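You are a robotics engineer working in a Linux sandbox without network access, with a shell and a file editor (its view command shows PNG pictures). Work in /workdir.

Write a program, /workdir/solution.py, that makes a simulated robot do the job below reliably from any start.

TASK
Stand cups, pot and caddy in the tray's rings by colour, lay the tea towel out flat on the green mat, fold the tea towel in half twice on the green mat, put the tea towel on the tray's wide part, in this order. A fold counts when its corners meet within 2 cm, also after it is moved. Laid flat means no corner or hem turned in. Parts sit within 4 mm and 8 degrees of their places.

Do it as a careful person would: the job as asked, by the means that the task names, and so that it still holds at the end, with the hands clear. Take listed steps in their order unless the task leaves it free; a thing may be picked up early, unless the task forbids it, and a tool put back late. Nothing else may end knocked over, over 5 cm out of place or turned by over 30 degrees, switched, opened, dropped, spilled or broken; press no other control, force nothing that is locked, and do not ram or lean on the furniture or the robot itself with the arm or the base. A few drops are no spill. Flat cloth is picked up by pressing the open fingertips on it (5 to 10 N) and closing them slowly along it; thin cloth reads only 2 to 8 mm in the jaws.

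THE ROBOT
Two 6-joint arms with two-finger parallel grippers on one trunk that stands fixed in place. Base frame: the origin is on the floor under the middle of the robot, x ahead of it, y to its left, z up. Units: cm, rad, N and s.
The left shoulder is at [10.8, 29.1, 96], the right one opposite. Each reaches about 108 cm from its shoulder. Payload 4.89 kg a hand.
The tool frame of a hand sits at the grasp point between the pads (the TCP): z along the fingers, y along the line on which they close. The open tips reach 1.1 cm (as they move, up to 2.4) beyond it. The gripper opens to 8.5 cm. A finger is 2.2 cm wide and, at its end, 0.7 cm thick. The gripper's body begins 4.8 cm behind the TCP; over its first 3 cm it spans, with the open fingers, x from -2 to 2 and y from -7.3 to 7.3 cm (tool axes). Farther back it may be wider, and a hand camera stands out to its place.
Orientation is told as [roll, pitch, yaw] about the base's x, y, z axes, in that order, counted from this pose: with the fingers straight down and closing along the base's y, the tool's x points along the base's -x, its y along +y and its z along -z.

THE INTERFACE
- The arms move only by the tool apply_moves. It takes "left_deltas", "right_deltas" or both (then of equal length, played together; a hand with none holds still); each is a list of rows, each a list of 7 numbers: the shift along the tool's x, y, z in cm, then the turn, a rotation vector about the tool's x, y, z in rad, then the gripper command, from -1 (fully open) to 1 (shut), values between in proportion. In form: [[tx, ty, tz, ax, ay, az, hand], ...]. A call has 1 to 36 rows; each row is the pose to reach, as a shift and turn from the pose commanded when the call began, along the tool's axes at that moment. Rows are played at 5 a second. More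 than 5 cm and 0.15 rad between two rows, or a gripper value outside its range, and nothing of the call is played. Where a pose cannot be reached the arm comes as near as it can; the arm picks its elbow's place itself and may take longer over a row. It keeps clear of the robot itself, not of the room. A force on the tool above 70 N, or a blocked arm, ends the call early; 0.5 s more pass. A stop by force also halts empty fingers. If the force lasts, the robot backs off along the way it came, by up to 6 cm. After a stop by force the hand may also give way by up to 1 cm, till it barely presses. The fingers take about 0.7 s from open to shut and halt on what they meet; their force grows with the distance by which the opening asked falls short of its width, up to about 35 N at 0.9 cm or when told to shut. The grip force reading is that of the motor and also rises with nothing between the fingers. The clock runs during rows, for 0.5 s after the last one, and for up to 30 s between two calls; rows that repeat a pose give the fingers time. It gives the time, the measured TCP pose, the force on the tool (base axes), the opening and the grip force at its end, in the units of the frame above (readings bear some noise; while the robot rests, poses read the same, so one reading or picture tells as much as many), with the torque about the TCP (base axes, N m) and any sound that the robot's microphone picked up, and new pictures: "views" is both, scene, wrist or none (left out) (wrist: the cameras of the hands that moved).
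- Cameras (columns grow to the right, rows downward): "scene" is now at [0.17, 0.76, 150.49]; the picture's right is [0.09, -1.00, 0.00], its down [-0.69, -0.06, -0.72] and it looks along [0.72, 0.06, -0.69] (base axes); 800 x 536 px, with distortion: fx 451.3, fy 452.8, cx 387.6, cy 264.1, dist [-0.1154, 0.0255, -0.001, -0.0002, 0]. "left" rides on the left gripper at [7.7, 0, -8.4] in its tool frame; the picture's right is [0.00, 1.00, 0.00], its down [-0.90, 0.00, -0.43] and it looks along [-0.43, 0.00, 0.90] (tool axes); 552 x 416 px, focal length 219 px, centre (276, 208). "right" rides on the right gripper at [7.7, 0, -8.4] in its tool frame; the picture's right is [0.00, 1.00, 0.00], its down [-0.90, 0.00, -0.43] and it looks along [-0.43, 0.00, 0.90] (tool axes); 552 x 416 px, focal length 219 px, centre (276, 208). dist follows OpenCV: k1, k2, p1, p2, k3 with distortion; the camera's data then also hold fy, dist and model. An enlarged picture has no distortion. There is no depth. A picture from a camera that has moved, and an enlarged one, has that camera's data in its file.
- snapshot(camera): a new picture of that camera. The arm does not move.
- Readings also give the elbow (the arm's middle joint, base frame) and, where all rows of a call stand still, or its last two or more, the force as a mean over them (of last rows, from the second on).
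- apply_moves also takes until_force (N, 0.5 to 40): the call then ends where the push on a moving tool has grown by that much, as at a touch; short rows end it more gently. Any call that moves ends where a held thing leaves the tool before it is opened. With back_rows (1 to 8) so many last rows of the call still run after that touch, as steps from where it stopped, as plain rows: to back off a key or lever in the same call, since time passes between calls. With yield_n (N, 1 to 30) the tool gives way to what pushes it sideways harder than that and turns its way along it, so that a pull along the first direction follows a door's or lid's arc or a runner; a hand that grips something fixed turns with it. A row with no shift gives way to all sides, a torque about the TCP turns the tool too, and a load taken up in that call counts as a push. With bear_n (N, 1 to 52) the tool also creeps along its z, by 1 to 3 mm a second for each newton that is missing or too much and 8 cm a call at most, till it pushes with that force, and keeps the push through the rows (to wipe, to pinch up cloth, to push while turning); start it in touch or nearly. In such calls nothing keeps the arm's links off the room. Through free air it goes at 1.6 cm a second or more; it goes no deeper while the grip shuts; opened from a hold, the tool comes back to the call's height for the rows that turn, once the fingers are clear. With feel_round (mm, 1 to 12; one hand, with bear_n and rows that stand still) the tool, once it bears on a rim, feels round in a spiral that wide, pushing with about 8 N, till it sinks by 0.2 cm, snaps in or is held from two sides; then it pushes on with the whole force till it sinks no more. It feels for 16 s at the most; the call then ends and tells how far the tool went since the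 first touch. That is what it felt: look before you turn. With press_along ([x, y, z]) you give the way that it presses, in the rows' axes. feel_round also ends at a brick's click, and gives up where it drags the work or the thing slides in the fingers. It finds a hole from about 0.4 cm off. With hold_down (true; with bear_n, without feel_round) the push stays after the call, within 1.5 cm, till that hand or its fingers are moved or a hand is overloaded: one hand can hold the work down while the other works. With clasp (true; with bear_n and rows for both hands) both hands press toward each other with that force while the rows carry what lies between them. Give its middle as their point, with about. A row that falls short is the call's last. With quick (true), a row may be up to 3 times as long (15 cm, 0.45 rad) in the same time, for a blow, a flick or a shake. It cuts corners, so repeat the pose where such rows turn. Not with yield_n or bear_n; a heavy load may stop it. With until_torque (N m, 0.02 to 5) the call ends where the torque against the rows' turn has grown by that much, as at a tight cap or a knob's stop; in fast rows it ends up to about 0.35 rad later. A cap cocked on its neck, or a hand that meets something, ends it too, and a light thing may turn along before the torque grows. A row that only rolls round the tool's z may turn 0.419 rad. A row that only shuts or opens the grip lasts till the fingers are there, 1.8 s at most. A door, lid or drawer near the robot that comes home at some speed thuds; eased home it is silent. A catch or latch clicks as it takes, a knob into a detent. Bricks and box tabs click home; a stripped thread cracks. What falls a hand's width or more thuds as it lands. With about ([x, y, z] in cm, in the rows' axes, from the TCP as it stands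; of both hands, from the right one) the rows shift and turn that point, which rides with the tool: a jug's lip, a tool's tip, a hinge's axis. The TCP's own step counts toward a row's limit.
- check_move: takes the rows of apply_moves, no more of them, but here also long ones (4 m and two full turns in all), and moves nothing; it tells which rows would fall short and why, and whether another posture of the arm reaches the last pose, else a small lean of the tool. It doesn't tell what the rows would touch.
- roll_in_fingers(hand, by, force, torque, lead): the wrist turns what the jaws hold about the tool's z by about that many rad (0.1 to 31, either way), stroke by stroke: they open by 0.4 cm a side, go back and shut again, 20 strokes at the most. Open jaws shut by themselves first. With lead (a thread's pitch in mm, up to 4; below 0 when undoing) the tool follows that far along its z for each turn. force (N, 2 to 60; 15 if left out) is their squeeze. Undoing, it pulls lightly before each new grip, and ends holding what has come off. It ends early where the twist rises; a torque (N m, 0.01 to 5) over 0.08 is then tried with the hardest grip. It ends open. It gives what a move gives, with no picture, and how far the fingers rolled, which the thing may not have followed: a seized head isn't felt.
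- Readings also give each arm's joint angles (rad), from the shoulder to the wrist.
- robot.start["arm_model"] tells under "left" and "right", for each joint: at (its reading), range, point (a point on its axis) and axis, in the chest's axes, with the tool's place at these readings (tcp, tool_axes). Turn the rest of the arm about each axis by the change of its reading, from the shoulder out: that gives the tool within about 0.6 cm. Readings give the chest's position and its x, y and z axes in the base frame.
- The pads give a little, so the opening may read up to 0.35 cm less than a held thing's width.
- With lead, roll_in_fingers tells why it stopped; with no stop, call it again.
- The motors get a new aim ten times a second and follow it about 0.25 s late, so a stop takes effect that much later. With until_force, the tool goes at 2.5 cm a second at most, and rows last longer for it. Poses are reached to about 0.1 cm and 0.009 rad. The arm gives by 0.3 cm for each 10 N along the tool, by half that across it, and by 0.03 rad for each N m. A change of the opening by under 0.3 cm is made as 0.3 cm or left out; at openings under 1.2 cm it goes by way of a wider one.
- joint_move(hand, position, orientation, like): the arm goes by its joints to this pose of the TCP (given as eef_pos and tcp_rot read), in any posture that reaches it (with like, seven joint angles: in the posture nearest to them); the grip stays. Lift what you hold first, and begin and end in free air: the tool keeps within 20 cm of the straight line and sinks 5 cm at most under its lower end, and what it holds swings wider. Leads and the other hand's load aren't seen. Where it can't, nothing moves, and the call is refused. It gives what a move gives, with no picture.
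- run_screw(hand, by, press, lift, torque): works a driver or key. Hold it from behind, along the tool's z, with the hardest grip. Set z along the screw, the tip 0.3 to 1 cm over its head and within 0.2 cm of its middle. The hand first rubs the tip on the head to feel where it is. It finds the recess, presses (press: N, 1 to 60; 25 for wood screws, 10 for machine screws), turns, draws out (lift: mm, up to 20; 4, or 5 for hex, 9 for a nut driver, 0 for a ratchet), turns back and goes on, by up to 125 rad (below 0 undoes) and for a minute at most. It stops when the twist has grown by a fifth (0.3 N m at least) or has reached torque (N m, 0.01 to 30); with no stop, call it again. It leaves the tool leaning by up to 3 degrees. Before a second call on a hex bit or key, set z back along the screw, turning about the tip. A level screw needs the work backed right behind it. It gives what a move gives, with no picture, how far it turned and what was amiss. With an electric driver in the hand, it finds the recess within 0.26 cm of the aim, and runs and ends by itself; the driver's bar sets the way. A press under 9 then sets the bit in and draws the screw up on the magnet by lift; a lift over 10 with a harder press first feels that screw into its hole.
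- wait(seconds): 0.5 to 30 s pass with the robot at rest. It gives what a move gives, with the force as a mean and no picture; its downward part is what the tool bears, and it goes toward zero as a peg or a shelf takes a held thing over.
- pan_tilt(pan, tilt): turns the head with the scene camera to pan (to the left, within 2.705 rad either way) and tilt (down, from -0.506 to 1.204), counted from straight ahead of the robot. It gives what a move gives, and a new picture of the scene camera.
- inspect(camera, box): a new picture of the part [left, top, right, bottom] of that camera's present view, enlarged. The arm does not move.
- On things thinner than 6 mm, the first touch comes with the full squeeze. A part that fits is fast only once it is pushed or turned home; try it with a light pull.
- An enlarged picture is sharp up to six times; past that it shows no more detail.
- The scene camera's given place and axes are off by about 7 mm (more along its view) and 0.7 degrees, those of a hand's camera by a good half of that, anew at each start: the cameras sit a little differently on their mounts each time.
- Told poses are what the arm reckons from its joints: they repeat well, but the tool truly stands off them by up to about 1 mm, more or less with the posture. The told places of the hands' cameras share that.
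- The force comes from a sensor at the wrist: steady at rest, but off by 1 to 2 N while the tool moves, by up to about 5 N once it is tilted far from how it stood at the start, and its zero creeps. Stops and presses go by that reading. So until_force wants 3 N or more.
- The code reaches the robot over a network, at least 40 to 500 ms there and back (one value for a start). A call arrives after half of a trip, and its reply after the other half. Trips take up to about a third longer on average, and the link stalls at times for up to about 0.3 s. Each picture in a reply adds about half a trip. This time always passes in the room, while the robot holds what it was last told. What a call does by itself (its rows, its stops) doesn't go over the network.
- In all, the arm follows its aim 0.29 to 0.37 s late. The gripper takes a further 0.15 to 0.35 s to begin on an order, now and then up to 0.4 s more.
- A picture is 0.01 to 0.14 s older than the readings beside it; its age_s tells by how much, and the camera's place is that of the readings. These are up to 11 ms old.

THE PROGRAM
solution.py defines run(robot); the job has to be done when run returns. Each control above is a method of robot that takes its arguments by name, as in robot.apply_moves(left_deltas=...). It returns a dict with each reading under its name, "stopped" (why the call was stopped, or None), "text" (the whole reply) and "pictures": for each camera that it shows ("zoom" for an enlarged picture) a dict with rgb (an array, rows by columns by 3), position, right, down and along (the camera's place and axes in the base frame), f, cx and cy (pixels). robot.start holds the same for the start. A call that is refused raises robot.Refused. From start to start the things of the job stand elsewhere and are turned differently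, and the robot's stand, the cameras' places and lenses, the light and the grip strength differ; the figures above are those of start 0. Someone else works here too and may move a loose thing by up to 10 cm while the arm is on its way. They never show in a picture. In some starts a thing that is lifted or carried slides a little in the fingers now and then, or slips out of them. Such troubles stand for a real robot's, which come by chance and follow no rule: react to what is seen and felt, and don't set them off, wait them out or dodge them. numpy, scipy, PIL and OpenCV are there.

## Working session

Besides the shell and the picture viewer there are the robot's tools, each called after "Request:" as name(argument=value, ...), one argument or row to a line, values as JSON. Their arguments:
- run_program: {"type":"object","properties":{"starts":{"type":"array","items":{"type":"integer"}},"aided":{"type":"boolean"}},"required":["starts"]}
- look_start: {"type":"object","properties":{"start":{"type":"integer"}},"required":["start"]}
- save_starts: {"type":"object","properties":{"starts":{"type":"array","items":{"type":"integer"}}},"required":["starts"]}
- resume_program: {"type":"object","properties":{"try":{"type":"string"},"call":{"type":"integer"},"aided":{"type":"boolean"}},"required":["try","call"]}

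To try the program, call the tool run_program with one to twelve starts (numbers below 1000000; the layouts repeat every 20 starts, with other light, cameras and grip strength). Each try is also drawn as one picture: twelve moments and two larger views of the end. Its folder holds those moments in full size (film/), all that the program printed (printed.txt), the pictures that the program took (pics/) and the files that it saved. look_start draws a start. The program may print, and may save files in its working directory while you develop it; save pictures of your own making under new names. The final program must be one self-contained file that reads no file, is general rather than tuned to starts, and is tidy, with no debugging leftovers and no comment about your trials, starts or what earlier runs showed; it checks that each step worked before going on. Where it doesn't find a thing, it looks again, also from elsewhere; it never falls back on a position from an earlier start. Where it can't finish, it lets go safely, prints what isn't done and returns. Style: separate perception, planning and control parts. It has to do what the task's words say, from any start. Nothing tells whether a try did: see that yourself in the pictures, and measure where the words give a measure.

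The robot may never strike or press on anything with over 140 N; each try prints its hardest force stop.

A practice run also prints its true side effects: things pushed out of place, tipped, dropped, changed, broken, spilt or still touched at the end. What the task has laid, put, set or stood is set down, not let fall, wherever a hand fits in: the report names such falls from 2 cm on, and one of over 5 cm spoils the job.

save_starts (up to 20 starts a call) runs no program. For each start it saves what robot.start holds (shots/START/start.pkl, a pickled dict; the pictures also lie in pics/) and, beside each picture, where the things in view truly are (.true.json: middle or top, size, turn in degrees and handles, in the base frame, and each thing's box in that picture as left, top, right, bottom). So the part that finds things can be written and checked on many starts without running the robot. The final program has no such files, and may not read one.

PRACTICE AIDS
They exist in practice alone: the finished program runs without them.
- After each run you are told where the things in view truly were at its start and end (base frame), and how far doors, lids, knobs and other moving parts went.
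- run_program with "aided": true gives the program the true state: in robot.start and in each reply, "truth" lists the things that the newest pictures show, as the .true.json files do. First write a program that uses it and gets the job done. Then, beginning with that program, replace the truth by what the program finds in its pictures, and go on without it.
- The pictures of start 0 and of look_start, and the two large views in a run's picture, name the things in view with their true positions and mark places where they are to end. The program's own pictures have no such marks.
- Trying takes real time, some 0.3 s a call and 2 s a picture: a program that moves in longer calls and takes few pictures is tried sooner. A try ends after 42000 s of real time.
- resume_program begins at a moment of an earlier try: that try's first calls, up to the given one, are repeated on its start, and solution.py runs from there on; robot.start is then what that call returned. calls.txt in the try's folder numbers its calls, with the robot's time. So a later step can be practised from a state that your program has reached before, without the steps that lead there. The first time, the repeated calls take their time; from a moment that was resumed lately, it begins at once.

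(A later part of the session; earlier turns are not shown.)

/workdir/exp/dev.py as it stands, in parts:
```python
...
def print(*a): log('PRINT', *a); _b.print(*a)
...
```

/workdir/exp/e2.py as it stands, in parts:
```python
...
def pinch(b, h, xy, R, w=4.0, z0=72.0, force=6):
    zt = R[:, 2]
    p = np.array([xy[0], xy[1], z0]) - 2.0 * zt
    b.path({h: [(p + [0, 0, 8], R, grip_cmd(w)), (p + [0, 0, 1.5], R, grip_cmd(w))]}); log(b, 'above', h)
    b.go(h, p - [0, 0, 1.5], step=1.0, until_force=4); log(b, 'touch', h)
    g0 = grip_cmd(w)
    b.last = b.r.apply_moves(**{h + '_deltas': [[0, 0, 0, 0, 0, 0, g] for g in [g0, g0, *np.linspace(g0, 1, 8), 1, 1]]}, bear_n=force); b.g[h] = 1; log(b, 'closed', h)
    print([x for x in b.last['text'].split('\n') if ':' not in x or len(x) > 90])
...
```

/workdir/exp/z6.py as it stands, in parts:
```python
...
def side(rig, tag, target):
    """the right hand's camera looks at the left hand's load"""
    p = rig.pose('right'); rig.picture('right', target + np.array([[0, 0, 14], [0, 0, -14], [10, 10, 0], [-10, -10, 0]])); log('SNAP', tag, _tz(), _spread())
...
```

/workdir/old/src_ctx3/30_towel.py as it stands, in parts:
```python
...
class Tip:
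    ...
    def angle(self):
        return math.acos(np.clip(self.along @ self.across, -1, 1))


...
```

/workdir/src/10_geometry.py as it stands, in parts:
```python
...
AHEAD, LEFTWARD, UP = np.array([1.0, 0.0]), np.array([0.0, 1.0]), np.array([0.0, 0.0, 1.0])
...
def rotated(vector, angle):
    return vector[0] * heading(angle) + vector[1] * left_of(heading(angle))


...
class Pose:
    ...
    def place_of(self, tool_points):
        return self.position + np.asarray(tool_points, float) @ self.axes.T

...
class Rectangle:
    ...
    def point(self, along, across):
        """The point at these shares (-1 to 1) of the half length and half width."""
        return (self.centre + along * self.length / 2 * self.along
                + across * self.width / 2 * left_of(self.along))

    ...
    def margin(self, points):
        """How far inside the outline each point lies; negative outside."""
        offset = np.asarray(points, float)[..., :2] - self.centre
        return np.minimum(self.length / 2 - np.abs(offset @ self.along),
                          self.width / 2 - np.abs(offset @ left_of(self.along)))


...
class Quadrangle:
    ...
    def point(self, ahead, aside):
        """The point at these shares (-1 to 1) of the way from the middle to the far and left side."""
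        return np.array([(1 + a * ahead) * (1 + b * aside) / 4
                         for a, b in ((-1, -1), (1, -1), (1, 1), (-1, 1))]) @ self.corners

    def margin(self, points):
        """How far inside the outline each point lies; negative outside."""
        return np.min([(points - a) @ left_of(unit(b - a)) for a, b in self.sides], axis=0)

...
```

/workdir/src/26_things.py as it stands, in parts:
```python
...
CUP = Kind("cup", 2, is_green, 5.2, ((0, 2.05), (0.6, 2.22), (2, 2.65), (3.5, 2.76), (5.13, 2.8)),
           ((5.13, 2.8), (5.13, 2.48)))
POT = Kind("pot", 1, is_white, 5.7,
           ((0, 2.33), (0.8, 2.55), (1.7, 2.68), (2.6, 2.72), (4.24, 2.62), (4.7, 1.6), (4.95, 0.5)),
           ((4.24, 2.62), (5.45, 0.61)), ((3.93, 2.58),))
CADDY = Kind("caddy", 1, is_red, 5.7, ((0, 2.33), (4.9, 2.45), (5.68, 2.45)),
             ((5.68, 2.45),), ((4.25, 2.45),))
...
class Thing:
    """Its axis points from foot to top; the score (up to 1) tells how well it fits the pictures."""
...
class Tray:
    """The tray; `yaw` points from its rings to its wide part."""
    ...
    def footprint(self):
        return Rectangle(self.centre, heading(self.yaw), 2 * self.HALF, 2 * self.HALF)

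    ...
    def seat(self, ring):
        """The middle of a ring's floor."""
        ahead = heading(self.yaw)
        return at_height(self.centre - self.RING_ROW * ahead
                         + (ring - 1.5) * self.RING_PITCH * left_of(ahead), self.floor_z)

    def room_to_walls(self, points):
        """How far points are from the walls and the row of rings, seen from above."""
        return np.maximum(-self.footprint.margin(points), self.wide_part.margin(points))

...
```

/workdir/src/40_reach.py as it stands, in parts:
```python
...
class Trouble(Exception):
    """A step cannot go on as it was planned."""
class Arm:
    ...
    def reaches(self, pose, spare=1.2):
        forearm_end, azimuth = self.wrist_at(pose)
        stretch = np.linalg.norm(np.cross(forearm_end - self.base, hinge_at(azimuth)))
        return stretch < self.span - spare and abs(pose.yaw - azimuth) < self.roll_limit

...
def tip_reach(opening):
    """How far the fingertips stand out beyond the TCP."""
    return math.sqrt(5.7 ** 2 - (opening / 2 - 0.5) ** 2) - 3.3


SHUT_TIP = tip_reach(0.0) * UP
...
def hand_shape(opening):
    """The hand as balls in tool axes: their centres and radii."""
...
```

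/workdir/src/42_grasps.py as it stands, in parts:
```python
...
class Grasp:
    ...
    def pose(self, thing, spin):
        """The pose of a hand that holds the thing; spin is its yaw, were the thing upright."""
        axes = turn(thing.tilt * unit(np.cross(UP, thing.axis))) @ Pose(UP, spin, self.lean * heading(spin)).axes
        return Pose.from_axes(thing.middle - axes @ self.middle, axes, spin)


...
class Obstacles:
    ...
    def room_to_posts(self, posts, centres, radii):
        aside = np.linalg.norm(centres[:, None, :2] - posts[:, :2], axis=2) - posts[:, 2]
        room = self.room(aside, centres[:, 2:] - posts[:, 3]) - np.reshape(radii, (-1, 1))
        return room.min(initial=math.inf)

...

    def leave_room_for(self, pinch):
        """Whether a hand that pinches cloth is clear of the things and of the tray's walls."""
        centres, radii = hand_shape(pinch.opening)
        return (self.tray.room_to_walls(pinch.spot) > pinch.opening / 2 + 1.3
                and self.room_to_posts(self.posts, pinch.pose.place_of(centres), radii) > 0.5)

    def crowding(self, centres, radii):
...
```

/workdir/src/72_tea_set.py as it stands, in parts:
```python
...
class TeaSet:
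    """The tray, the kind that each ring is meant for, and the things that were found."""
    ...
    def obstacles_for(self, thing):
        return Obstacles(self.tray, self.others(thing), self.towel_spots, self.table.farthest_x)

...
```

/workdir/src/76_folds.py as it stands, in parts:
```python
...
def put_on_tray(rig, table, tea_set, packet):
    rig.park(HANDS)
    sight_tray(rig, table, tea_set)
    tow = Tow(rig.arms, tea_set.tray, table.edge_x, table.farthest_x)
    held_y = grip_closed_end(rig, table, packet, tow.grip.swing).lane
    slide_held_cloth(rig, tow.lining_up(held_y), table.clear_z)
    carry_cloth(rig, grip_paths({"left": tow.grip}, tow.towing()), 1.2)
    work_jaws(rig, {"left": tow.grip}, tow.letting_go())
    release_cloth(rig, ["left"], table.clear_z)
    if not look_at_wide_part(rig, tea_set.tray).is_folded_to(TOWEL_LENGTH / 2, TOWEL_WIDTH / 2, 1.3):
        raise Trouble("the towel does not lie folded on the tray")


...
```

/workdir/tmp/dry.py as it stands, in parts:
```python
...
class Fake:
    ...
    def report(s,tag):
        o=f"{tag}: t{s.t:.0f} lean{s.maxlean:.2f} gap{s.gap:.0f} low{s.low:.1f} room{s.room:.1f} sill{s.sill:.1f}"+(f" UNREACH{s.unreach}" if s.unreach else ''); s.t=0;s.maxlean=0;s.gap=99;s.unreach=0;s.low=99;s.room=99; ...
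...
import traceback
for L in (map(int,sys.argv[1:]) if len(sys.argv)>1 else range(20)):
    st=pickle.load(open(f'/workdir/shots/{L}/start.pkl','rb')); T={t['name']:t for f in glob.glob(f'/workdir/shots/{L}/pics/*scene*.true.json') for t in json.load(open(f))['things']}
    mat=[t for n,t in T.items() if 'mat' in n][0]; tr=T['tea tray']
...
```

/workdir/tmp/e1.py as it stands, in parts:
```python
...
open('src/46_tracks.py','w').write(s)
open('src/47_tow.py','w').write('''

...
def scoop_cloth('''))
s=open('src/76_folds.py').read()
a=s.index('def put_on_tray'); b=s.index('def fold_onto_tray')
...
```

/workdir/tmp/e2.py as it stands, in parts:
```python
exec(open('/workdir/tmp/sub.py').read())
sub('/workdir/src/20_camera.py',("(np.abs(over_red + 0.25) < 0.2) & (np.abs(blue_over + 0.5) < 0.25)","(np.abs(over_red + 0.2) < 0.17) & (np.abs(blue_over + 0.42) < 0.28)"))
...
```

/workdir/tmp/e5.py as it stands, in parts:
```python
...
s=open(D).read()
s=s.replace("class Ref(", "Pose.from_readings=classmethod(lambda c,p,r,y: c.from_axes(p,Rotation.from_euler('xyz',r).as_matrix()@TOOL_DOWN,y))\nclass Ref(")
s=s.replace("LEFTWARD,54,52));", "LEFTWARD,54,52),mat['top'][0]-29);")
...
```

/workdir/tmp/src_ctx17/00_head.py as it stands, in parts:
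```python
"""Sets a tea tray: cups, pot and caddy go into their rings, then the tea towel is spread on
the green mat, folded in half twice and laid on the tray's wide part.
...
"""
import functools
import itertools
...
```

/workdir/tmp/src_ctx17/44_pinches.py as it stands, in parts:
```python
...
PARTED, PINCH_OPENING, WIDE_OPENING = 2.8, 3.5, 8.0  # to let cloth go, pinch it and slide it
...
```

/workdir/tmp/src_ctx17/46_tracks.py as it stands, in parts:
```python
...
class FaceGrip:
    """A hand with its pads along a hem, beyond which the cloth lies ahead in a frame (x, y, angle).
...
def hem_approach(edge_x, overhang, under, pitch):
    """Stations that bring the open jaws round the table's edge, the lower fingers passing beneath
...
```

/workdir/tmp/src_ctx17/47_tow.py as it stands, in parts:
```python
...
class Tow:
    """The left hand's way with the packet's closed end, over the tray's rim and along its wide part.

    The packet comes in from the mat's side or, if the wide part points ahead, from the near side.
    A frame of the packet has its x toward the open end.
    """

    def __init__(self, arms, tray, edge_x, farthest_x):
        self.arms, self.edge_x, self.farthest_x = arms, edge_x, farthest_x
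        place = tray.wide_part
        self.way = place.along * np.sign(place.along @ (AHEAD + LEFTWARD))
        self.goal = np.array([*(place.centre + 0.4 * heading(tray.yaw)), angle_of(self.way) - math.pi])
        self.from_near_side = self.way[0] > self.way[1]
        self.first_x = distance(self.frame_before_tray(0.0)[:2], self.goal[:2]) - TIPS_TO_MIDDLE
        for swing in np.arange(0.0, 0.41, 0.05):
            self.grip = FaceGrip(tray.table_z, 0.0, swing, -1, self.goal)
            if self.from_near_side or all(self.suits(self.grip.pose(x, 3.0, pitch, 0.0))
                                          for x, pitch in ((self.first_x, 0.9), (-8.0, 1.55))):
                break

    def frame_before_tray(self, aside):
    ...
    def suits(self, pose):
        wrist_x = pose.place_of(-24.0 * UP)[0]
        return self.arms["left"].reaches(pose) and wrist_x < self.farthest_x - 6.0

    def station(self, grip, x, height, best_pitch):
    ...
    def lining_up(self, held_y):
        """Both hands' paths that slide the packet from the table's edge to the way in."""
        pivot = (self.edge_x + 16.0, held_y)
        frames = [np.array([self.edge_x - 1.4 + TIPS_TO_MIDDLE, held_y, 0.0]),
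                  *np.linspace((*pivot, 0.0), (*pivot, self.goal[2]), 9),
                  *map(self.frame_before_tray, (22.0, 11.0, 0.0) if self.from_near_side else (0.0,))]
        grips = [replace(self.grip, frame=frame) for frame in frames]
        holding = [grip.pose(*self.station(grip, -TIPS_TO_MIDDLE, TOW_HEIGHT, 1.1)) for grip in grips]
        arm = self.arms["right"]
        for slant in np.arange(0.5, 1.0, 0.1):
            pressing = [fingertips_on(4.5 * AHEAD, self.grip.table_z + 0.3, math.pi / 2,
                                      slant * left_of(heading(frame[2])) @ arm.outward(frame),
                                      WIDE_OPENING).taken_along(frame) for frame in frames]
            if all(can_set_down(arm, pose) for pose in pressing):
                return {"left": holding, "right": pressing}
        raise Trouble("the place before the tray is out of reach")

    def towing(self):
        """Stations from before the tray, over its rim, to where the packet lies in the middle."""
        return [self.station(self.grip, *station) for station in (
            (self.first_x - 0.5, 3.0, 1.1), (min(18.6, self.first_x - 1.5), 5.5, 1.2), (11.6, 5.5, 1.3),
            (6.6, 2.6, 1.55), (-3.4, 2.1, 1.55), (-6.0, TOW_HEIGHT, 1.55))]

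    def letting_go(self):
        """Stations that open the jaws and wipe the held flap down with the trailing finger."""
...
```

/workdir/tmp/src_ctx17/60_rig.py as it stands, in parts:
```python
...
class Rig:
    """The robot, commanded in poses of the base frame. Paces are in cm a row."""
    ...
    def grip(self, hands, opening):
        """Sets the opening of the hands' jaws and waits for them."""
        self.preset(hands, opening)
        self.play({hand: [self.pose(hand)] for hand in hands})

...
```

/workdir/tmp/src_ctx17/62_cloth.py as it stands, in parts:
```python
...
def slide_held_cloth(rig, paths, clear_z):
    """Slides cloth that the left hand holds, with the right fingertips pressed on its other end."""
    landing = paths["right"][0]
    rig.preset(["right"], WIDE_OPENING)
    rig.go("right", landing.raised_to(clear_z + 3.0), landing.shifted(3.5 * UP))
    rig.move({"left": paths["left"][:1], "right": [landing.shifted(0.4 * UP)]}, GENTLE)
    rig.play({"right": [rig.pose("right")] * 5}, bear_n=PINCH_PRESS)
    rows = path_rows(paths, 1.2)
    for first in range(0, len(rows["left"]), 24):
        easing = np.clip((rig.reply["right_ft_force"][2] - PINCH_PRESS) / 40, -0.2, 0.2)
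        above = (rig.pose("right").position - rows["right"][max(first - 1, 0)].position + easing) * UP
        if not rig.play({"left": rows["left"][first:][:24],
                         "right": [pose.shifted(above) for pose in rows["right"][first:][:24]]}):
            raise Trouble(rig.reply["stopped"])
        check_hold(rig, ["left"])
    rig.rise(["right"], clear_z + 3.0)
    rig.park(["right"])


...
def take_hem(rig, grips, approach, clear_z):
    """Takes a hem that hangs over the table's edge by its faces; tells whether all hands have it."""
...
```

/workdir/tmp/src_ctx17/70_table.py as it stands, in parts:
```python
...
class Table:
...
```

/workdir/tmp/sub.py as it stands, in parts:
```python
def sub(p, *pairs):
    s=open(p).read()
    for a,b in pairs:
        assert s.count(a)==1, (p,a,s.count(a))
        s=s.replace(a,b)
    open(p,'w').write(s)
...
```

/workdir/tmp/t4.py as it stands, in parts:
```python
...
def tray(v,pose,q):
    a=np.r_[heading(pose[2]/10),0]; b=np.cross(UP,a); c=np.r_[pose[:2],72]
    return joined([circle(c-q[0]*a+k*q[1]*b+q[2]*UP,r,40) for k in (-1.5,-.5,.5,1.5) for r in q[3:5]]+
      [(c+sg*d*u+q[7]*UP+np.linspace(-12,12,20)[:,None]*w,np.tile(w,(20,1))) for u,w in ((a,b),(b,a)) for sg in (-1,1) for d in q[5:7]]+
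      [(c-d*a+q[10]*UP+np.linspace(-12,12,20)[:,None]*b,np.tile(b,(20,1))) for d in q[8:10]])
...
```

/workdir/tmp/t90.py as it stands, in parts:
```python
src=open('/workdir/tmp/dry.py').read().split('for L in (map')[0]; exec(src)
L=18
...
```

```bash
cd /workdir; python3 - <<'EOF'
exec(open('/workdir/tmp/sub.py').read())
sub('src/47_tow.py', ('''    The packet comes in from the mat's side or, if the wide part points ahead, from the near side.
    A frame of the packet has its x toward the open end.
    """

    def __init__(self, arms, tray, edge_x, farthest_x):
        self.arms, self.edge_x, self.farthest_x = arms, edge_x, farthest_x
        place = tray.wide_part
        self.way = place.along * np.sign(place.along @ (AHEAD + LEFTWARD))
''','''    The packet comes in from the mat's side or, if the wide part points ahead, from the near side,
    `askew` to it by a small angle. A frame of the packet has its x toward the open end.
    """

    def __init__(self, arms, tray, edge_x, farthest_x, askew, swing):
        self.arms, self.edge_x, self.farthest_x = arms, edge_x, farthest_x
        place = tray.wide_part
        self.way = rotated(place.along * np.sign(place.along @ (AHEAD + LEFTWARD)), askew)
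'''),('''        for swing in np.arange(0.0, 0.41, 0.05):
            self.grip = FaceGrip(tray.table_z, 0.0, swing, -1, self.goal)
            if self.from_near_side or all(self.suits(self.grip.pose(x, 3.0, pitch, 0.0))
                                          for x, pitch in ((self.first_x, 0.9), (-8.0, 1.55))):
                break
''','''        self.grip = FaceGrip(tray.table_z, 0.0, swing, -1, self.goal)
'''))
open('src/47_tow.py','a').write('''

def plan_tow(arms, tray, edge_x, farthest_x, held_y):
    """The tow within reach that is least askew and swings the hand least."""
    options = itertools.product((0.0, -0.05, 0.05, -0.1, 0.1, -0.14, 0.14), np.arange(0.0, 0.36, 0.05))
    for askew, swing in sorted(options, key=lambda option: 5.0 * abs(option[0]) + option[1]):
        tow = Tow(arms, tray, edge_x, farthest_x, askew, swing)
        with contextlib.suppress(Trouble):
            tow.lining_up(held_y)
            tow.letting_go()
            return tow
    raise Trouble("the tray's wide part is out of reach")
''')
sub('src/76_folds.py',("tow = Tow(rig.arms, tea_set.tray, table.edge_x, table.farthest_x)","tow = plan_tow(rig.arms, tea_set.tray, table.edge_x, table.farthest_x, packet.quadrangle.point(0, 0)[1])"))
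EOF
cat src/00_head.py; sed -i 's/^import functools/import contextlib\nimport functools/' src/00_head.py
cat > tmp/t_tow.py <<'EOF'
src=open('/workdir/tmp/dry.py').read().split('for L in (map')[0]; exec(src)
import time
class OKv: is_folded_to=lambda *a: True
look_at_wide_part=lambda *a: OKv()
rng=np.random.default_rng(int(os.environ.get('SEED',0))); PERT=float(os.environ.get('PERT',0))
for L in (map(int,sys.argv[1:]) if len(sys.argv)>1 else range(20)):
    st=pickle.load(open(f'/workdir/shots/{L}/start.pkl','rb')); T={t['name']:t for f in glob.glob(f'/workdir/shots/{L}/pics/*scene*.true.json') for t in json.load(open(f))['things']}
    mat=[t for n,t in T.items() if 'mat' in n][0]; tr=T['tea tray']; m=np.array(mat['top'][:2])
    table=Table(72.0,Rectangle(m,LEFTWARD,54,52),mat['top'][0]-29); tray=Tray(np.array(tr['centre'][:2]),math.radians(tr['yaw']),72.0)
    if PERT: tray=Tray(np.minimum(m+rng.uniform((6,49.5),(13.5,54.5)),(97.5,99)),rng.integers(4)*math.pi/2+rng.uniform(-.175,.175),72.0)
    ts=TeaSet(table,tray,[CUP,CUP,POT,CADDY],[],np.zeros((0,2))); ts.things=[Thing(k,tray.seat(i),UP) for i,k in enumerate(ts.kinds)]
    OB=ts.obstacles_for(None); y0=min(table.left_y-12.8,0)
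    def grip_closed_end(rig,table,packet,sw):
        g=FaceGrip(72.0,y0,sw,-1); take_hem(rig,{'left':g},hem_approach(table.edge_x,5.1,1.9,.33),85); f.report(''); return g
    class PK:
        class quadrangle: point=lambda *a: (60,y0)
    f=Fake(st); rig=Rig(f); f.r['right_ft_force']=[0,0,8]; print(L,np.round(tray.centre),round(math.degrees(tray.yaw)),end=' ')
    try:
        t0=time.time(); tow=plan_tow(rig.arms,tray,table.edge_x,table.farthest_x,y0); lu=tow.lining_up(y0)
        tips=np.array([p.place_of(SHUT_TIP) for p in lu['left']]); fine=np.concatenate([np.linspace(a,b,20) for a,b in zip(tips,tips[1:])])
        rt=np.array([p.place_of((0,s*4.4,tip_reach(8))) for p in lu['right'][1:] for s in (-1,1)])
        print(f"{time.time()-t0:.1f}s ask {math.degrees(math.remainder(tow.goal[2]-tray.yaw,math.pi/2)):.0f} sw {tow.grip.swing:.2f} rl {max(np.linalg.norm(p.lean) for p in lu['right']):.2f} tray-tip {-tray.footprint.margin(fine).max():.1f} edge {rt[:,0].min()-table.edge_x:.1f} p",np.round([s[2] for s in tow.towing()]+[tow.letting_go()[-1][2]],2)[[0,5,6]],end=' ')
        put_on_tray(rig,table,ts,PK); print(f.report(''))
    except Exception as e: print(repr(e),[x.name for x in traceback.extract_tb(e.__traceback__)])
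EOF
python3 tmp/t_tow.py 7 18 9 2; for s in 0 1 2; do SEED=$s PERT=1 python3 tmp/t_tow.py | cut -c1-150; done
```

```text
"""Sets a tea tray: cups, pot and caddy go into their rings, then the tea towel is spread on
the green mat, folded in half twice and laid on the tray's wide part.

Parts: geometry, perception, planning, control, and the job's steps. Units are cm, rad and N,
in the robot's base frame.
"""
import functools
import itertools
import math
from dataclasses import dataclass, replace

import cv2
import numpy as np
from scipy import ndimage, optimize
from scipy.spatial.transform import Rotation

7 [95. 31.] 3 0.1s ask -0 sw 0.25 rl 0.60 tray-tip 12.6 edge 16.0 p [1.   1.55 1.9 ] : t44 lean0.90 gap6 low0.7 room2.1 sill8.9
18 [95. 31.] 1 0.1s ask -0 sw 0.25 rl 0.50 tray-tip 12.1 edge 16.0 p [1.1  1.55 1.9 ] : t44 lean0.90 gap6 low0.7 room2.1 sill9.1
9 [94. 41.] 3 0.0s ask -0 sw 0.20 rl 0.50 tray-tip 18.2 edge 16.0 p [0.95 1.55 1.9 ] : t46 lean0.89 gap6 low0.7 room2.7 sill8.7
2 [95. 37.] -1 0.0s ask -0 sw 0.15 rl 0.50 tray-tip 16.5 edge 15.8 p [0.95 1.55 1.9 ] : t44 lean0.89 gap6 low0.7 room3.2 sill7.8
0 [98. 36.] 80 0.6s ask 6 sw 0.00 rl 0.89 tray-tip 2.8 edge 1.6 p [1.1  1.85 2.15] : t54 lean0.89 gap4 low-0.5 room-0.0 sill8.4
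1 [91. 39.] 2 0.0s ask 0 sw 0.05 rl 0.50 tray-tip 17.3 edge 16.0 p [0.95 1.55 1.9 ] : t46 lean0.88 gap6 low0.7 room4.4 sill3.1
2 [95. 37.] 186 0.0s ask -0 sw 0.00 rl 0.50 tray-tip 13.7 edge 16.0 p [1.1  1.55 1.9 ] : t42 lean0.88 gap6 low0.7 room10.1 sill9.1
3 [85. 39.] 261 0.0s ask -0 sw 0.00 rl 0.49 tray-tip 2.4 edge -1.7 p [1.1  1.55 1.9 ] : t50 lean0.88 gap6 low0.6 room4.5 sill5.6
4 [98. 35.] 1 0.1s ask 0 sw 0.35 rl 0.60 tray-tip 14.3 edge 16.0 p [1.05 1.55 1.9 ] : t44 lean0.93 gap6 low0.7 room1.0 sill12.7
5 [92. 31.] 261 0.0s ask -0 sw 0.00 rl 0.49 tray-tip 2.9 edge 0.5 p [1.1  1.65 1.9 ] : t50 lean0.88 gap4 low0.6 room4.8 sill6.9
6 [91. 33.] 182 0.0s ask -0 sw 0.00 rl 0.50 tray-tip 13.9 edge 16.0 p [1.1  1.55 1.9 ] : t42 lean0.88 gap6 low0.7 room10.1 sill15.2
7 [93. 34.] 190 0.0s ask -0 sw 0.00 rl 0.50 tray-tip 14.5 edge 16.0 p [1.1  1.55 1.9 ] : t41 lean0.88 gap6 low0.7 room10.1 sill10.9
8 [95. 38.] 268 0.0s ask -0 sw 0.00 rl 0.49 tray-tip 6.4 edge 2.3 p [1.1  1.75 2.  ] : t50 lean0.88 gap5 low0.6 room4.4 sill5.2
9 [91. 43.] 181 0.0s ask -0 sw 0.00 rl 0.50 tray-tip 21.1 edge 16.0 p [1.1  1.55 1.9 ] : t44 lean0.88 gap6 low0.7 room10.1 sill15.6
10 [92. 42.] 189 0.0s ask -0 sw 0.00 rl 0.50 tray-tip 16.4 edge 16.0 p [1.1  1.55 1.9 ] : t43 lean0.88 gap6 low0.7 room10.1 sill10.6
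11 [88. 37.] 266 0.0s ask -0 sw 0.00 rl 0.49 tray-tip 4.5 edge 1.6 p [1.1  1.55 1.9 ] : t50 lean0.88 gap6 low0.6 room4.9 sill3.8
12 [94. 36.] 278 0.0s ask -0 sw 0.00 rl 0.50 tray-tip 6.4 edge 3.5 p [1.1  1.75 2.  ] : t45 lean0.88 gap5 low0.6 room4.4 sill5.3
13 [92. 37.] 82 0.0s ask -0 sw 0.00 rl 0.79 tray-tip 2.6 edge 1.6 p [1.1  1.65 1.9 ] : t55 lean0.88 gap5 low0.5 room-0.0 sill6.5
14 [96. 33.] 98 0.0s ask -0 sw 0.00 rl 0.50 tray-tip 6.4 edge 4.1 p [1.1  1.75 2.05] : t48 lean0.88 gap4 low0.6 room2.1 sill5.3
15 [90. 26.] -7 0.0s ask -0 sw 0.00 rl 0.50 tray-tip 7.4 edge 14.9 p [1.1  1.55 1.9 ] : t41 lean0.88 gap6 low0.7 room5.0 sill7.3
16 [88. 38.] 171 0.0s ask -0 sw 0.00 rl 0.50 tray-tip 20.7 edge 14.6 p [1.1  1.55 1.9 ] : t41 lean0.88 gap6 low0.7 room10.1 sill12.3
17 [93. 25.] -8 0.0s ask -0 sw 0.10 rl 0.50 tray-tip 7.4 edge 14.7 p [1.1  1.55 1.9 ] : t41 lean0.88 gap6 low0.7 room3.8 sill7.2
18 [94. 31.] 264 0.0s ask -0 sw 0.00 rl 0.49 tray-tip 5.4 edge 1.6 p [1.1  1.75 2.  ] : t50 lean0.88 gap4 low0.6 room4.4 sill6.2
19 [92. 36.] 172 0.0s ask -0 sw 0.00 rl 0.50 tray-tip 18.5 edge 14.8 p [1.1  1.55 1.9 ] : t43 lean0.88 gap6 low0.7 room10.1 sill8.7
0 [98. 39.] 9 0.4s ask -8 sw 0.35 rl 0.60 tray-tip 14.6 edge 16.0 p [1.05 1.55 1.9 ] : t45 lean0.93 gap6 low0.7 room1.0 sill12.6
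1 [87. 36.] 7 0.0s ask 0 sw 0.00 rl 0.50 tray-tip 13.1 edge 16.0 p [1.1  1.55 1.9 ] : t44 lean0.88 gap6 low0.7 room5.0 sill4.0
2 [93. 37.] 5 0.1s ask 0 sw 0.20 rl 0.50 tray-tip 14.3 edge 16.0 p [1.   1.55 1.9 ] : t44 lean0.89 gap6 low0.7 room2.7 sill8.5
3 [89. 36.] 6 0.0s ask -0 sw 0.00 rl 0.50 tray-tip 12.8 edge 16.0 p [0.9  1.55 1.9 ] : t43 lean0.88 gap6 low0.7 room5.0 sill3.0
4 [97. 37.] 268 0.0s ask -0 sw 0.00 rl 0.49 tray-tip 4.6 edge 1.6 p [1.1  1.85 2.15] : t49 lean0.88 gap3 low0.6 room3.7 sill9.4
5 [92. 31.] 5 0.0s ask 0 sw 0.10 rl 0.50 tray-tip 12.5 edge 16.0 p [1.   1.55 1.9 ] : t42 lean0.88 gap6 low0.7 room3.8 sill8.6
6 [92. 32.] 9 0.1s ask -0 sw 0.20 rl 0.60 tray-tip 12.3 edge 16.0 p [1.   1.55 1.9 ] : t44 lean0.89 gap6 low0.7 room2.7 sill7.3
7 [95. 32.] 266 0.0s ask -0 sw 0.00 rl 0.49 tray-tip 6.4 edge 1.6 p [1.1  1.8  2.05] : t50 lean0.88 gap4 low0.6 room4.2 sill5.7
8 [91. 39.] 82 0.2s ask 3 sw 0.00 rl 0.78 tray-tip 2.2 edge 1.6 p [1.1 1.6 1.9] : t54 lean0.88 gap5 low0.5 room-0.4 sill5.8
9 [95. 43.] 182 0.0s ask -0 sw 0.00 rl 0.50 tray-tip 20.6 edge 16.0 p [1.1  1.55 1.9 ] : t45 lean0.88 gap6 low0.7 room10.1 sill11.1
10 [97. 39.] 179 0.0s ask -0 sw 0.00 rl 0.50 tray-tip 18.3 edge 15.9 p [1.1  1.55 1.9 ] : t44 lean0.88 gap6 low0.7 room10.1 sill9.9
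11 [85. 38.] 187 0.0s ask -0 sw 0.00 rl 0.50 tray-tip 14.2 edge 16.0 p [1.1  1.55 1.9 ] : t41 lean0.88 gap6 low0.7 room10.1 sill13.7
12 [94. 36.] 90 0.0s ask -0 sw 0.00 rl 0.49 tray-tip 5.9 edge 2.5 p [1.1  1.7  1.95] : t51 lean0.88 gap5 low0.6 room2.1 sill5.1
13 [94. 38.] 263 0.0s ask -0 sw 0.00 rl 0.49 tray-tip 4.6 edge 1.7 p [1.1  1.7  1.95] : t50 lean0.88 gap5 low0.6 room4.7 sill6.2
14 [96. 33.] 264 0.0s ask -0 sw 0.00 rl 0.49 tray-tip 6.4 edge 1.7 p [1.1 1.8 2.1] : t50 lean0.88 gap4 low0.6 room3.9 sill5.7
15 [96. 25.] 262 0.0s ask -0 sw 0.00 rl 0.50 tray-tip 6.0 edge 1.7 p [1.1  1.85 2.15] : t49 lean0.88 gap3 low0.6 room3.7 sill6.2
16 [91. 39.] 269 0.0s ask -0 sw 0.00 rl 0.49 tray-tip 6.4 edge 4.3 p [1.1  1.65 1.9 ] : t50 lean0.88 gap6 low0.6 room5.0 sill2.5
17 [92. 24.] 273 0.0s ask -0 sw 0.00 rl 0.50 tray-tip 5.2 edge 1.6 p [1.1  1.75 2.  ] : t47 lean0.88 gap3 low0.6 room4.4 sill7.6
18 [95. 33.] 264 0.0s ask -0 sw 0.00 rl 0.49 tray-tip 6.1 edge 1.6 p [1.1  1.75 2.05] : t50 lean0.88 gap4 low0.6 room4.2 sill5.8
19 [90. 38.] 99 0.0s ask -0 sw 0.00 rl 0.49 tray-tip 6.4 edge 2.7 p [1.1  1.55 1.9 ] : t48 lean0.88 gap6 low0.6 room2.1 sill2.2
0 [97. 36.] 82 0.5s ask 6 sw 0.00 rl 0.89 tray-tip 2.7 edge 1.6 p [1.1  1.85 2.15] : t54 lean0.89 gap4 low-0.5 room-0.0 sill9.0
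1 [90. 38.] 264 0.0s ask -0 sw 0.00 rl 0.49 tray-tip 5.5 edge 1.7 p [1.1  1.55 1.9 ] : t50 lean0.88 gap6 low0.6 room5.0 sill2.2
2 [90. 36.] 1 0.0s ask 0 sw 0.00 rl 0.50 tray-tip 14.6 edge 16.0 p [0.9  1.55 1.9 ] : t44 lean0.88 gap6 low0.7 room5.0 sill7.8
3 [86. 36.] 183 0.0s ask -0 sw 0.00 rl 0.50 tray-tip 14.6 edge 16.0 p [1.1  1.55 1.9 ] : t42 lean0.88 gap6 low0.7 room10.1 sill14.5
4 [98. 37.] 274 0.0s ask -0 sw 0.00 rl 0.50 tray-tip 5.7 edge 1.6 p [1.1  1.85 2.15] : t48 lean0.88 gap4 low0.6 room3.7 sill8.8
5 [93. 30.] 267 0.0s ask -0 sw 0.00 rl 0.50 tray-tip 4.9 edge 1.6 p [1.1  1.7  1.95] : t49 lean0.88 gap4 low0.6 room4.7 sill6.7
6 [94. 34.] 266 0.0s ask -0 sw 0.00 rl 0.50 tray-tip 5.5 edge 1.6 p [1.1  1.7  1.95] : t50 lean0.88 gap4 low0.6 room4.7 sill5.9
7 [97. 32.] 274 0.0s ask -0 sw 0.00 rl 0.50 tray-tip 6.4 edge 5.4 p [1.1  1.85 2.2 ] : t49 lean0.88 gap4 low0.6 room3.5 sill4.5
8 [91. 35.] 278 0.0s ask -0 sw 0.00 rl 0.50 tray-tip 4.5 edge 1.7 p [1.1 1.6 1.9] : t45 lean0.88 gap5 low0.6 room4.7 sill6.2
9 [95. 44.] 3 0.1s ask -0 sw 0.25 rl 0.60 tray-tip 20.7 edge 16.0 p [0.95 1.55 1.9 ] : t47 lean0.90 gap6 low0.7 room2.1 sill8.5
10 [93. 42.] 277 0.0s ask -0 sw 0.00 rl 0.50 tray-tip 6.4 edge 2.0 p [1.1  1.7  1.95] : t49 lean0.88 gap5 low0.6 room4.7 sill5.9
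11 [88. 39.] 182 0.0s ask -0 sw 0.00 rl 0.50 tray-tip 17.2 edge 16.0 p [1.1  1.55 1.9 ] : t44 lean0.88 gap6 low0.7 room10.1 sill12.6
12 [96. 37.] -3 0.0s ask -0 sw 0.20 rl 0.50 tray-tip 17.6 edge 15.5 p [1.   1.55 1.9 ] : t44 lean0.89 gap6 low0.7 room2.7 sill7.2
13 [94. 35.] 172 0.0s ask -0 sw 0.00 rl 0.50 tray-tip 17.6 edge 14.8 p [1.1  1.55 1.9 ] : t41 lean0.88 gap6 low0.7 room10.1 sill11.8
14 [90. 33.] 188 0.0s ask -0 sw 0.00 rl 0.50 tray-tip 14.0 edge 16.0 p [1.1  1.55 1.9 ] : t40 lean0.88 gap6 low0.7 room10.1 sill14.2
15 [96. 26.] 99 0.0s ask -0 sw 0.00 rl 0.50 tray-tip 6.4 edge 4.2 p [1.1  1.8  2.05] : t47 lean0.88 gap4 low0.6 room2.2 sill5.4
16 [89. 38.] 264 0.0s ask -0 sw 0.00 rl 0.49 tray-tip 5.5 edge 1.7 p [1.1  1.55 1.9 ] : t51 lean0.88 gap6 low0.6 room5.0 sill2.3
17 [91. 25.] 92 0.0s ask -0 sw 0.00 rl 0.50 tray-tip 4.1 edge 1.6 p [1.1 1.6 1.9] : t49 lean0.88 gap3 low0.6 room0.4 sill6.4
18 [91. 29.] 262 0.0s ask -0 sw 0.00 rl 0.49 tray-tip 2.4 edge -0.4 p [1.1 1.6 1.9] : t49 lean0.88 gap4 low0.6 room4.6 sill7.3
19 [88. 37.] 272 0.0s ask -0 sw 0.00 rl 0.49 tray-tip 6.4 edge 1.7 p [1.1  1.55 1.9 ] : t49 lean0.88 gap6 low0.6 room5.0 sill2.7
```

```bash
cd /workdir; python3 - <<'EOF'
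exec(open('/workdir/tmp/sub.py').read())
sub('src/47_tow.py', ('''    def __init__(self, arms, tray, edge_x, farthest_x, askew, swing):
        self.arms, self.edge_x, self.farthest_x = arms, edge_x, farthest_x
        place = tray.wide_part
''','''    def __init__(self, arms, obstacles, edge_x, askew, swing):
        self.arms, self.obstacles, self.edge_x = arms, obstacles, edge_x
        tray, place = obstacles.tray, obstacles.tray.wide_part
'''),('''        wrist_x = pose.place_of(-24.0 * UP)[0]
        return self.arms["left"].reaches(pose) and wrist_x < self.farthest_x - 6.0
''','''        return (self.arms["left"].reaches(pose) and self.obstacles.room_for_hand(pose, PARTED) > 0.9
                and pose.place_of(-24.0 * UP)[0] < self.obstacles.farthest_x - 6.0)
'''),('(22.0, 11.0, 0.0) if self.from_near_side else (0.0,))]','np.linspace(0.0, 22.0, 5 if self.from_near_side else 1)[::-1])]'),
('def plan_tow(arms, tray, edge_x, farthest_x, held_y):','def plan_tow(arms, obstacles, edge_x, held_y):'),('Tow(arms, tray, edge_x, farthest_x, askew, swing)','Tow(arms, obstacles, edge_x, askew, swing)'))
sub('src/76_folds.py',("plan_tow(rig.arms, tea_set.tray, table.edge_x, table.farthest_x, packet","plan_tow(rig.arms, tea_set.obstacles_for(None), table.edge_x, packet"))
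sub('src/42_grasps.py',('''    def leave_room_for(self, pinch):
        """Whether a hand that pinches cloth is clear of the things and of the tray's walls."""
        centres, radii = hand_shape(pinch.opening)
        return (self.tray.room_to_walls(pinch.spot) > pinch.opening / 2 + 1.3
                and self.room_to_posts(self.posts, pinch.pose.place_of(centres), radii) > 0.5)
''','''    def room_for_hand(self, pose, opening):
        centres, radii = hand_shape(opening)
        return self.room_to_posts(self.posts, pose.place_of(centres), radii)

    def leave_room_for(self, pinch):
        """Whether a hand that pinches cloth is clear of the things and of the tray's walls."""
        return (self.tray.room_to_walls(pinch.spot) > pinch.opening / 2 + 1.3
                and self.room_for_hand(pinch.pose, pinch.opening) > 0.5)
'''))
sub('tmp/t_tow.py',('plan_tow(rig.arms,tray,table.edge_x,table.farthest_x,y0)','plan_tow(rig.arms,OB,table.edge_x,y0)'))
EOF
python3 tmp/t_tow.py | cut -c1-150; for s in 0 1 2; do SEED=$s PERT=1 python3 tmp/t_tow.py | cut -c1-150 | grep -v "ask -\?0 sw 0.[012].*room[1-9]"; done
```

```text
0 [95. 38.] -90 0.0s ask -0 sw 0.00 rl 0.50 tray-tip 2.9 edge 1.6 p [1.1  1.75 2.  ] : t48 lean0.88 gap3 low0.6 room4.4 sill9.7
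1 [89. 35.] -1 0.0s ask -0 sw 0.00 rl 0.50 tray-tip 15.2 edge 15.8 p [1.1  1.55 1.9 ] : t44 lean0.88 gap6 low0.7 room5.0 sill4.4
2 [95. 37.] -1 0.0s ask -0 sw 0.15 rl 0.50 tray-tip 16.5 edge 15.8 p [0.95 1.55 1.9 ] : t44 lean0.89 gap6 low0.7 room3.2 sill7.8
3 [90. 37.] 92 0.0s ask -0 sw 0.00 rl 0.49 tray-tip 6.2 edge 3.5 p [1.1 1.6 1.9] : t51 lean0.88 gap6 low0.6 room2.1 sill2.2
4 [97. 36.] 99 0.0s ask -0 sw 0.00 rl 0.70 tray-tip 5.0 edge 1.7 p [1.1 1.8 2.1] : t50 lean0.88 gap4 low0.6 room2.1 sill9.2
5 [93. 31.] 7 0.1s ask 0 sw 0.20 rl 0.60 tray-tip 12.8 edge 16.0 p [1.   1.55 1.9 ] : t44 lean0.89 gap6 low0.7 room2.7 sill8.0
6 [92. 31.] 1 0.0s ask -0 sw 0.10 rl 0.50 tray-tip 12.6 edge 16.0 p [1.05 1.55 1.9 ] : t43 lean0.88 gap6 low0.7 room3.8 sill8.6
7 [95. 31.] 3 0.1s ask -0 sw 0.25 rl 0.60 tray-tip 12.6 edge 16.0 p [1.   1.55 1.9 ] : t44 lean0.90 gap6 low0.7 room2.1 sill8.9
8 [95. 36.] -2 0.0s ask 0 sw 0.15 rl 0.50 tray-tip 16.7 edge 15.7 p [0.95 1.55 1.9 ] : t44 lean0.89 gap6 low0.7 room3.2 sill7.3
9 [94. 41.] 3 0.1s ask -0 sw 0.20 rl 0.50 tray-tip 18.2 edge 16.0 p [0.95 1.55 1.9 ] : t46 lean0.89 gap6 low0.7 room2.7 sill8.7
10 [91. 41.] -1 0.0s ask -0 sw 0.00 rl 0.50 tray-tip 19.8 edge 15.8 p [0.95 1.55 1.9 ] : t45 lean0.88 gap6 low0.7 room5.0 sill7.6
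11 [92. 37.] 4 0.0s ask -0 sw 0.15 rl 0.50 tray-tip 14.8 edge 16.0 p [1.05 1.55 1.9 ] : t46 lean0.89 gap6 low0.7 room3.2 sill4.1
12 [92. 35.] -174 0.0s ask 0 sw 0.00 rl 0.50 tray-tip 12.1 edge 16.0 p [1.1  1.55 1.9 ] : t40 lean0.88 gap6 low0.7 room10.1 sill12.8
13 [92. 35.] -3 0.0s ask 0 sw 0.05 rl 0.50 tray-tip 15.8 edge 15.5 p [1.05 1.55 1.9 ] : t43 lean0.88 gap6 low0.7 room4.4 sill7.4
14 [97. 34.] -172 0.0s ask 0 sw 0.05 rl 0.50 tray-tip 14.4 edge 16.0 p [1.   1.55 1.9 ] : t42 lean0.88 gap6 low0.7 room10.3 sill8.6
15 [92. 26.] 3 0.0s ask -0 sw 0.05 rl 0.50 tray-tip 8.1 edge 16.0 p [0.95 1.55 1.9 ] : t42 lean0.88 gap6 low0.7 room2.8 sill8.0
16 [92. 36.] 80 0.0s ask -0 sw 0.00 rl 0.79 tray-tip 5.9 edge 2.8 p [1.1  1.7  1.95] : t55 lean0.88 gap6 low0.5 room2.1 sill1.6
17 [96. 24.] -92 0.0s ask -0 sw 0.00 rl 0.50 tray-tip 6.4 edge 3.0 p [1.1  1.85 2.15] : t48 lean0.88 gap2 low0.6 room3.7 sill5.9
18 [95. 31.] 1 0.1s ask -0 sw 0.25 rl 0.50 tray-tip 12.1 edge 16.0 p [1.1  1.55 1.9 ] : t44 lean0.90 gap6 low0.7 room2.1 sill9.1
19 [88. 36.] 4 0.0s ask -0 sw 0.00 rl 0.50 tray-tip 14.1 edge 16.0 p [1.1  1.55 1.9 ] : t45 lean0.88 gap6 low0.7 room5.0 sill4.3
0 [98. 36.] 80 0.7s ask 6 sw 0.00 rl 0.89 tray-tip 2.8 edge 1.6 p [1.1  1.85 2.15] : t54 lean0.89 gap4 low-0.5 room1.8 sill8.4
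4 [98. 35.] 1 0.1s ask 0 sw 0.35 rl 0.60 tray-tip 14.3 edge 16.0 p [1.05 1.55 1.9 ] : t44 lean0.93 gap6 low0.7 room1.0 sill12.7
0 [98. 39.] 9 0.5s ask -8 sw 0.35 rl 0.60 tray-tip 14.6 edge 16.0 p [1.05 1.55 1.9 ] : t45 lean0.93 gap6 low0.7 room1.0 sill12.6
8 [91. 39.] 82 0.3s ask 3 sw 0.00 rl 0.78 tray-tip 2.1 edge 1.6 p [1.1 1.6 1.9] : t54 lean0.88 gap4 low0.5 room1.9 sill5.8
0 [97. 36.] 82 0.7s ask 6 sw 0.00 rl 0.89 tray-tip 2.7 edge 1.6 p [1.1  1.85 2.15] : t54 lean0.89 gap4 low-0.5 room1.7 sill9.0
```

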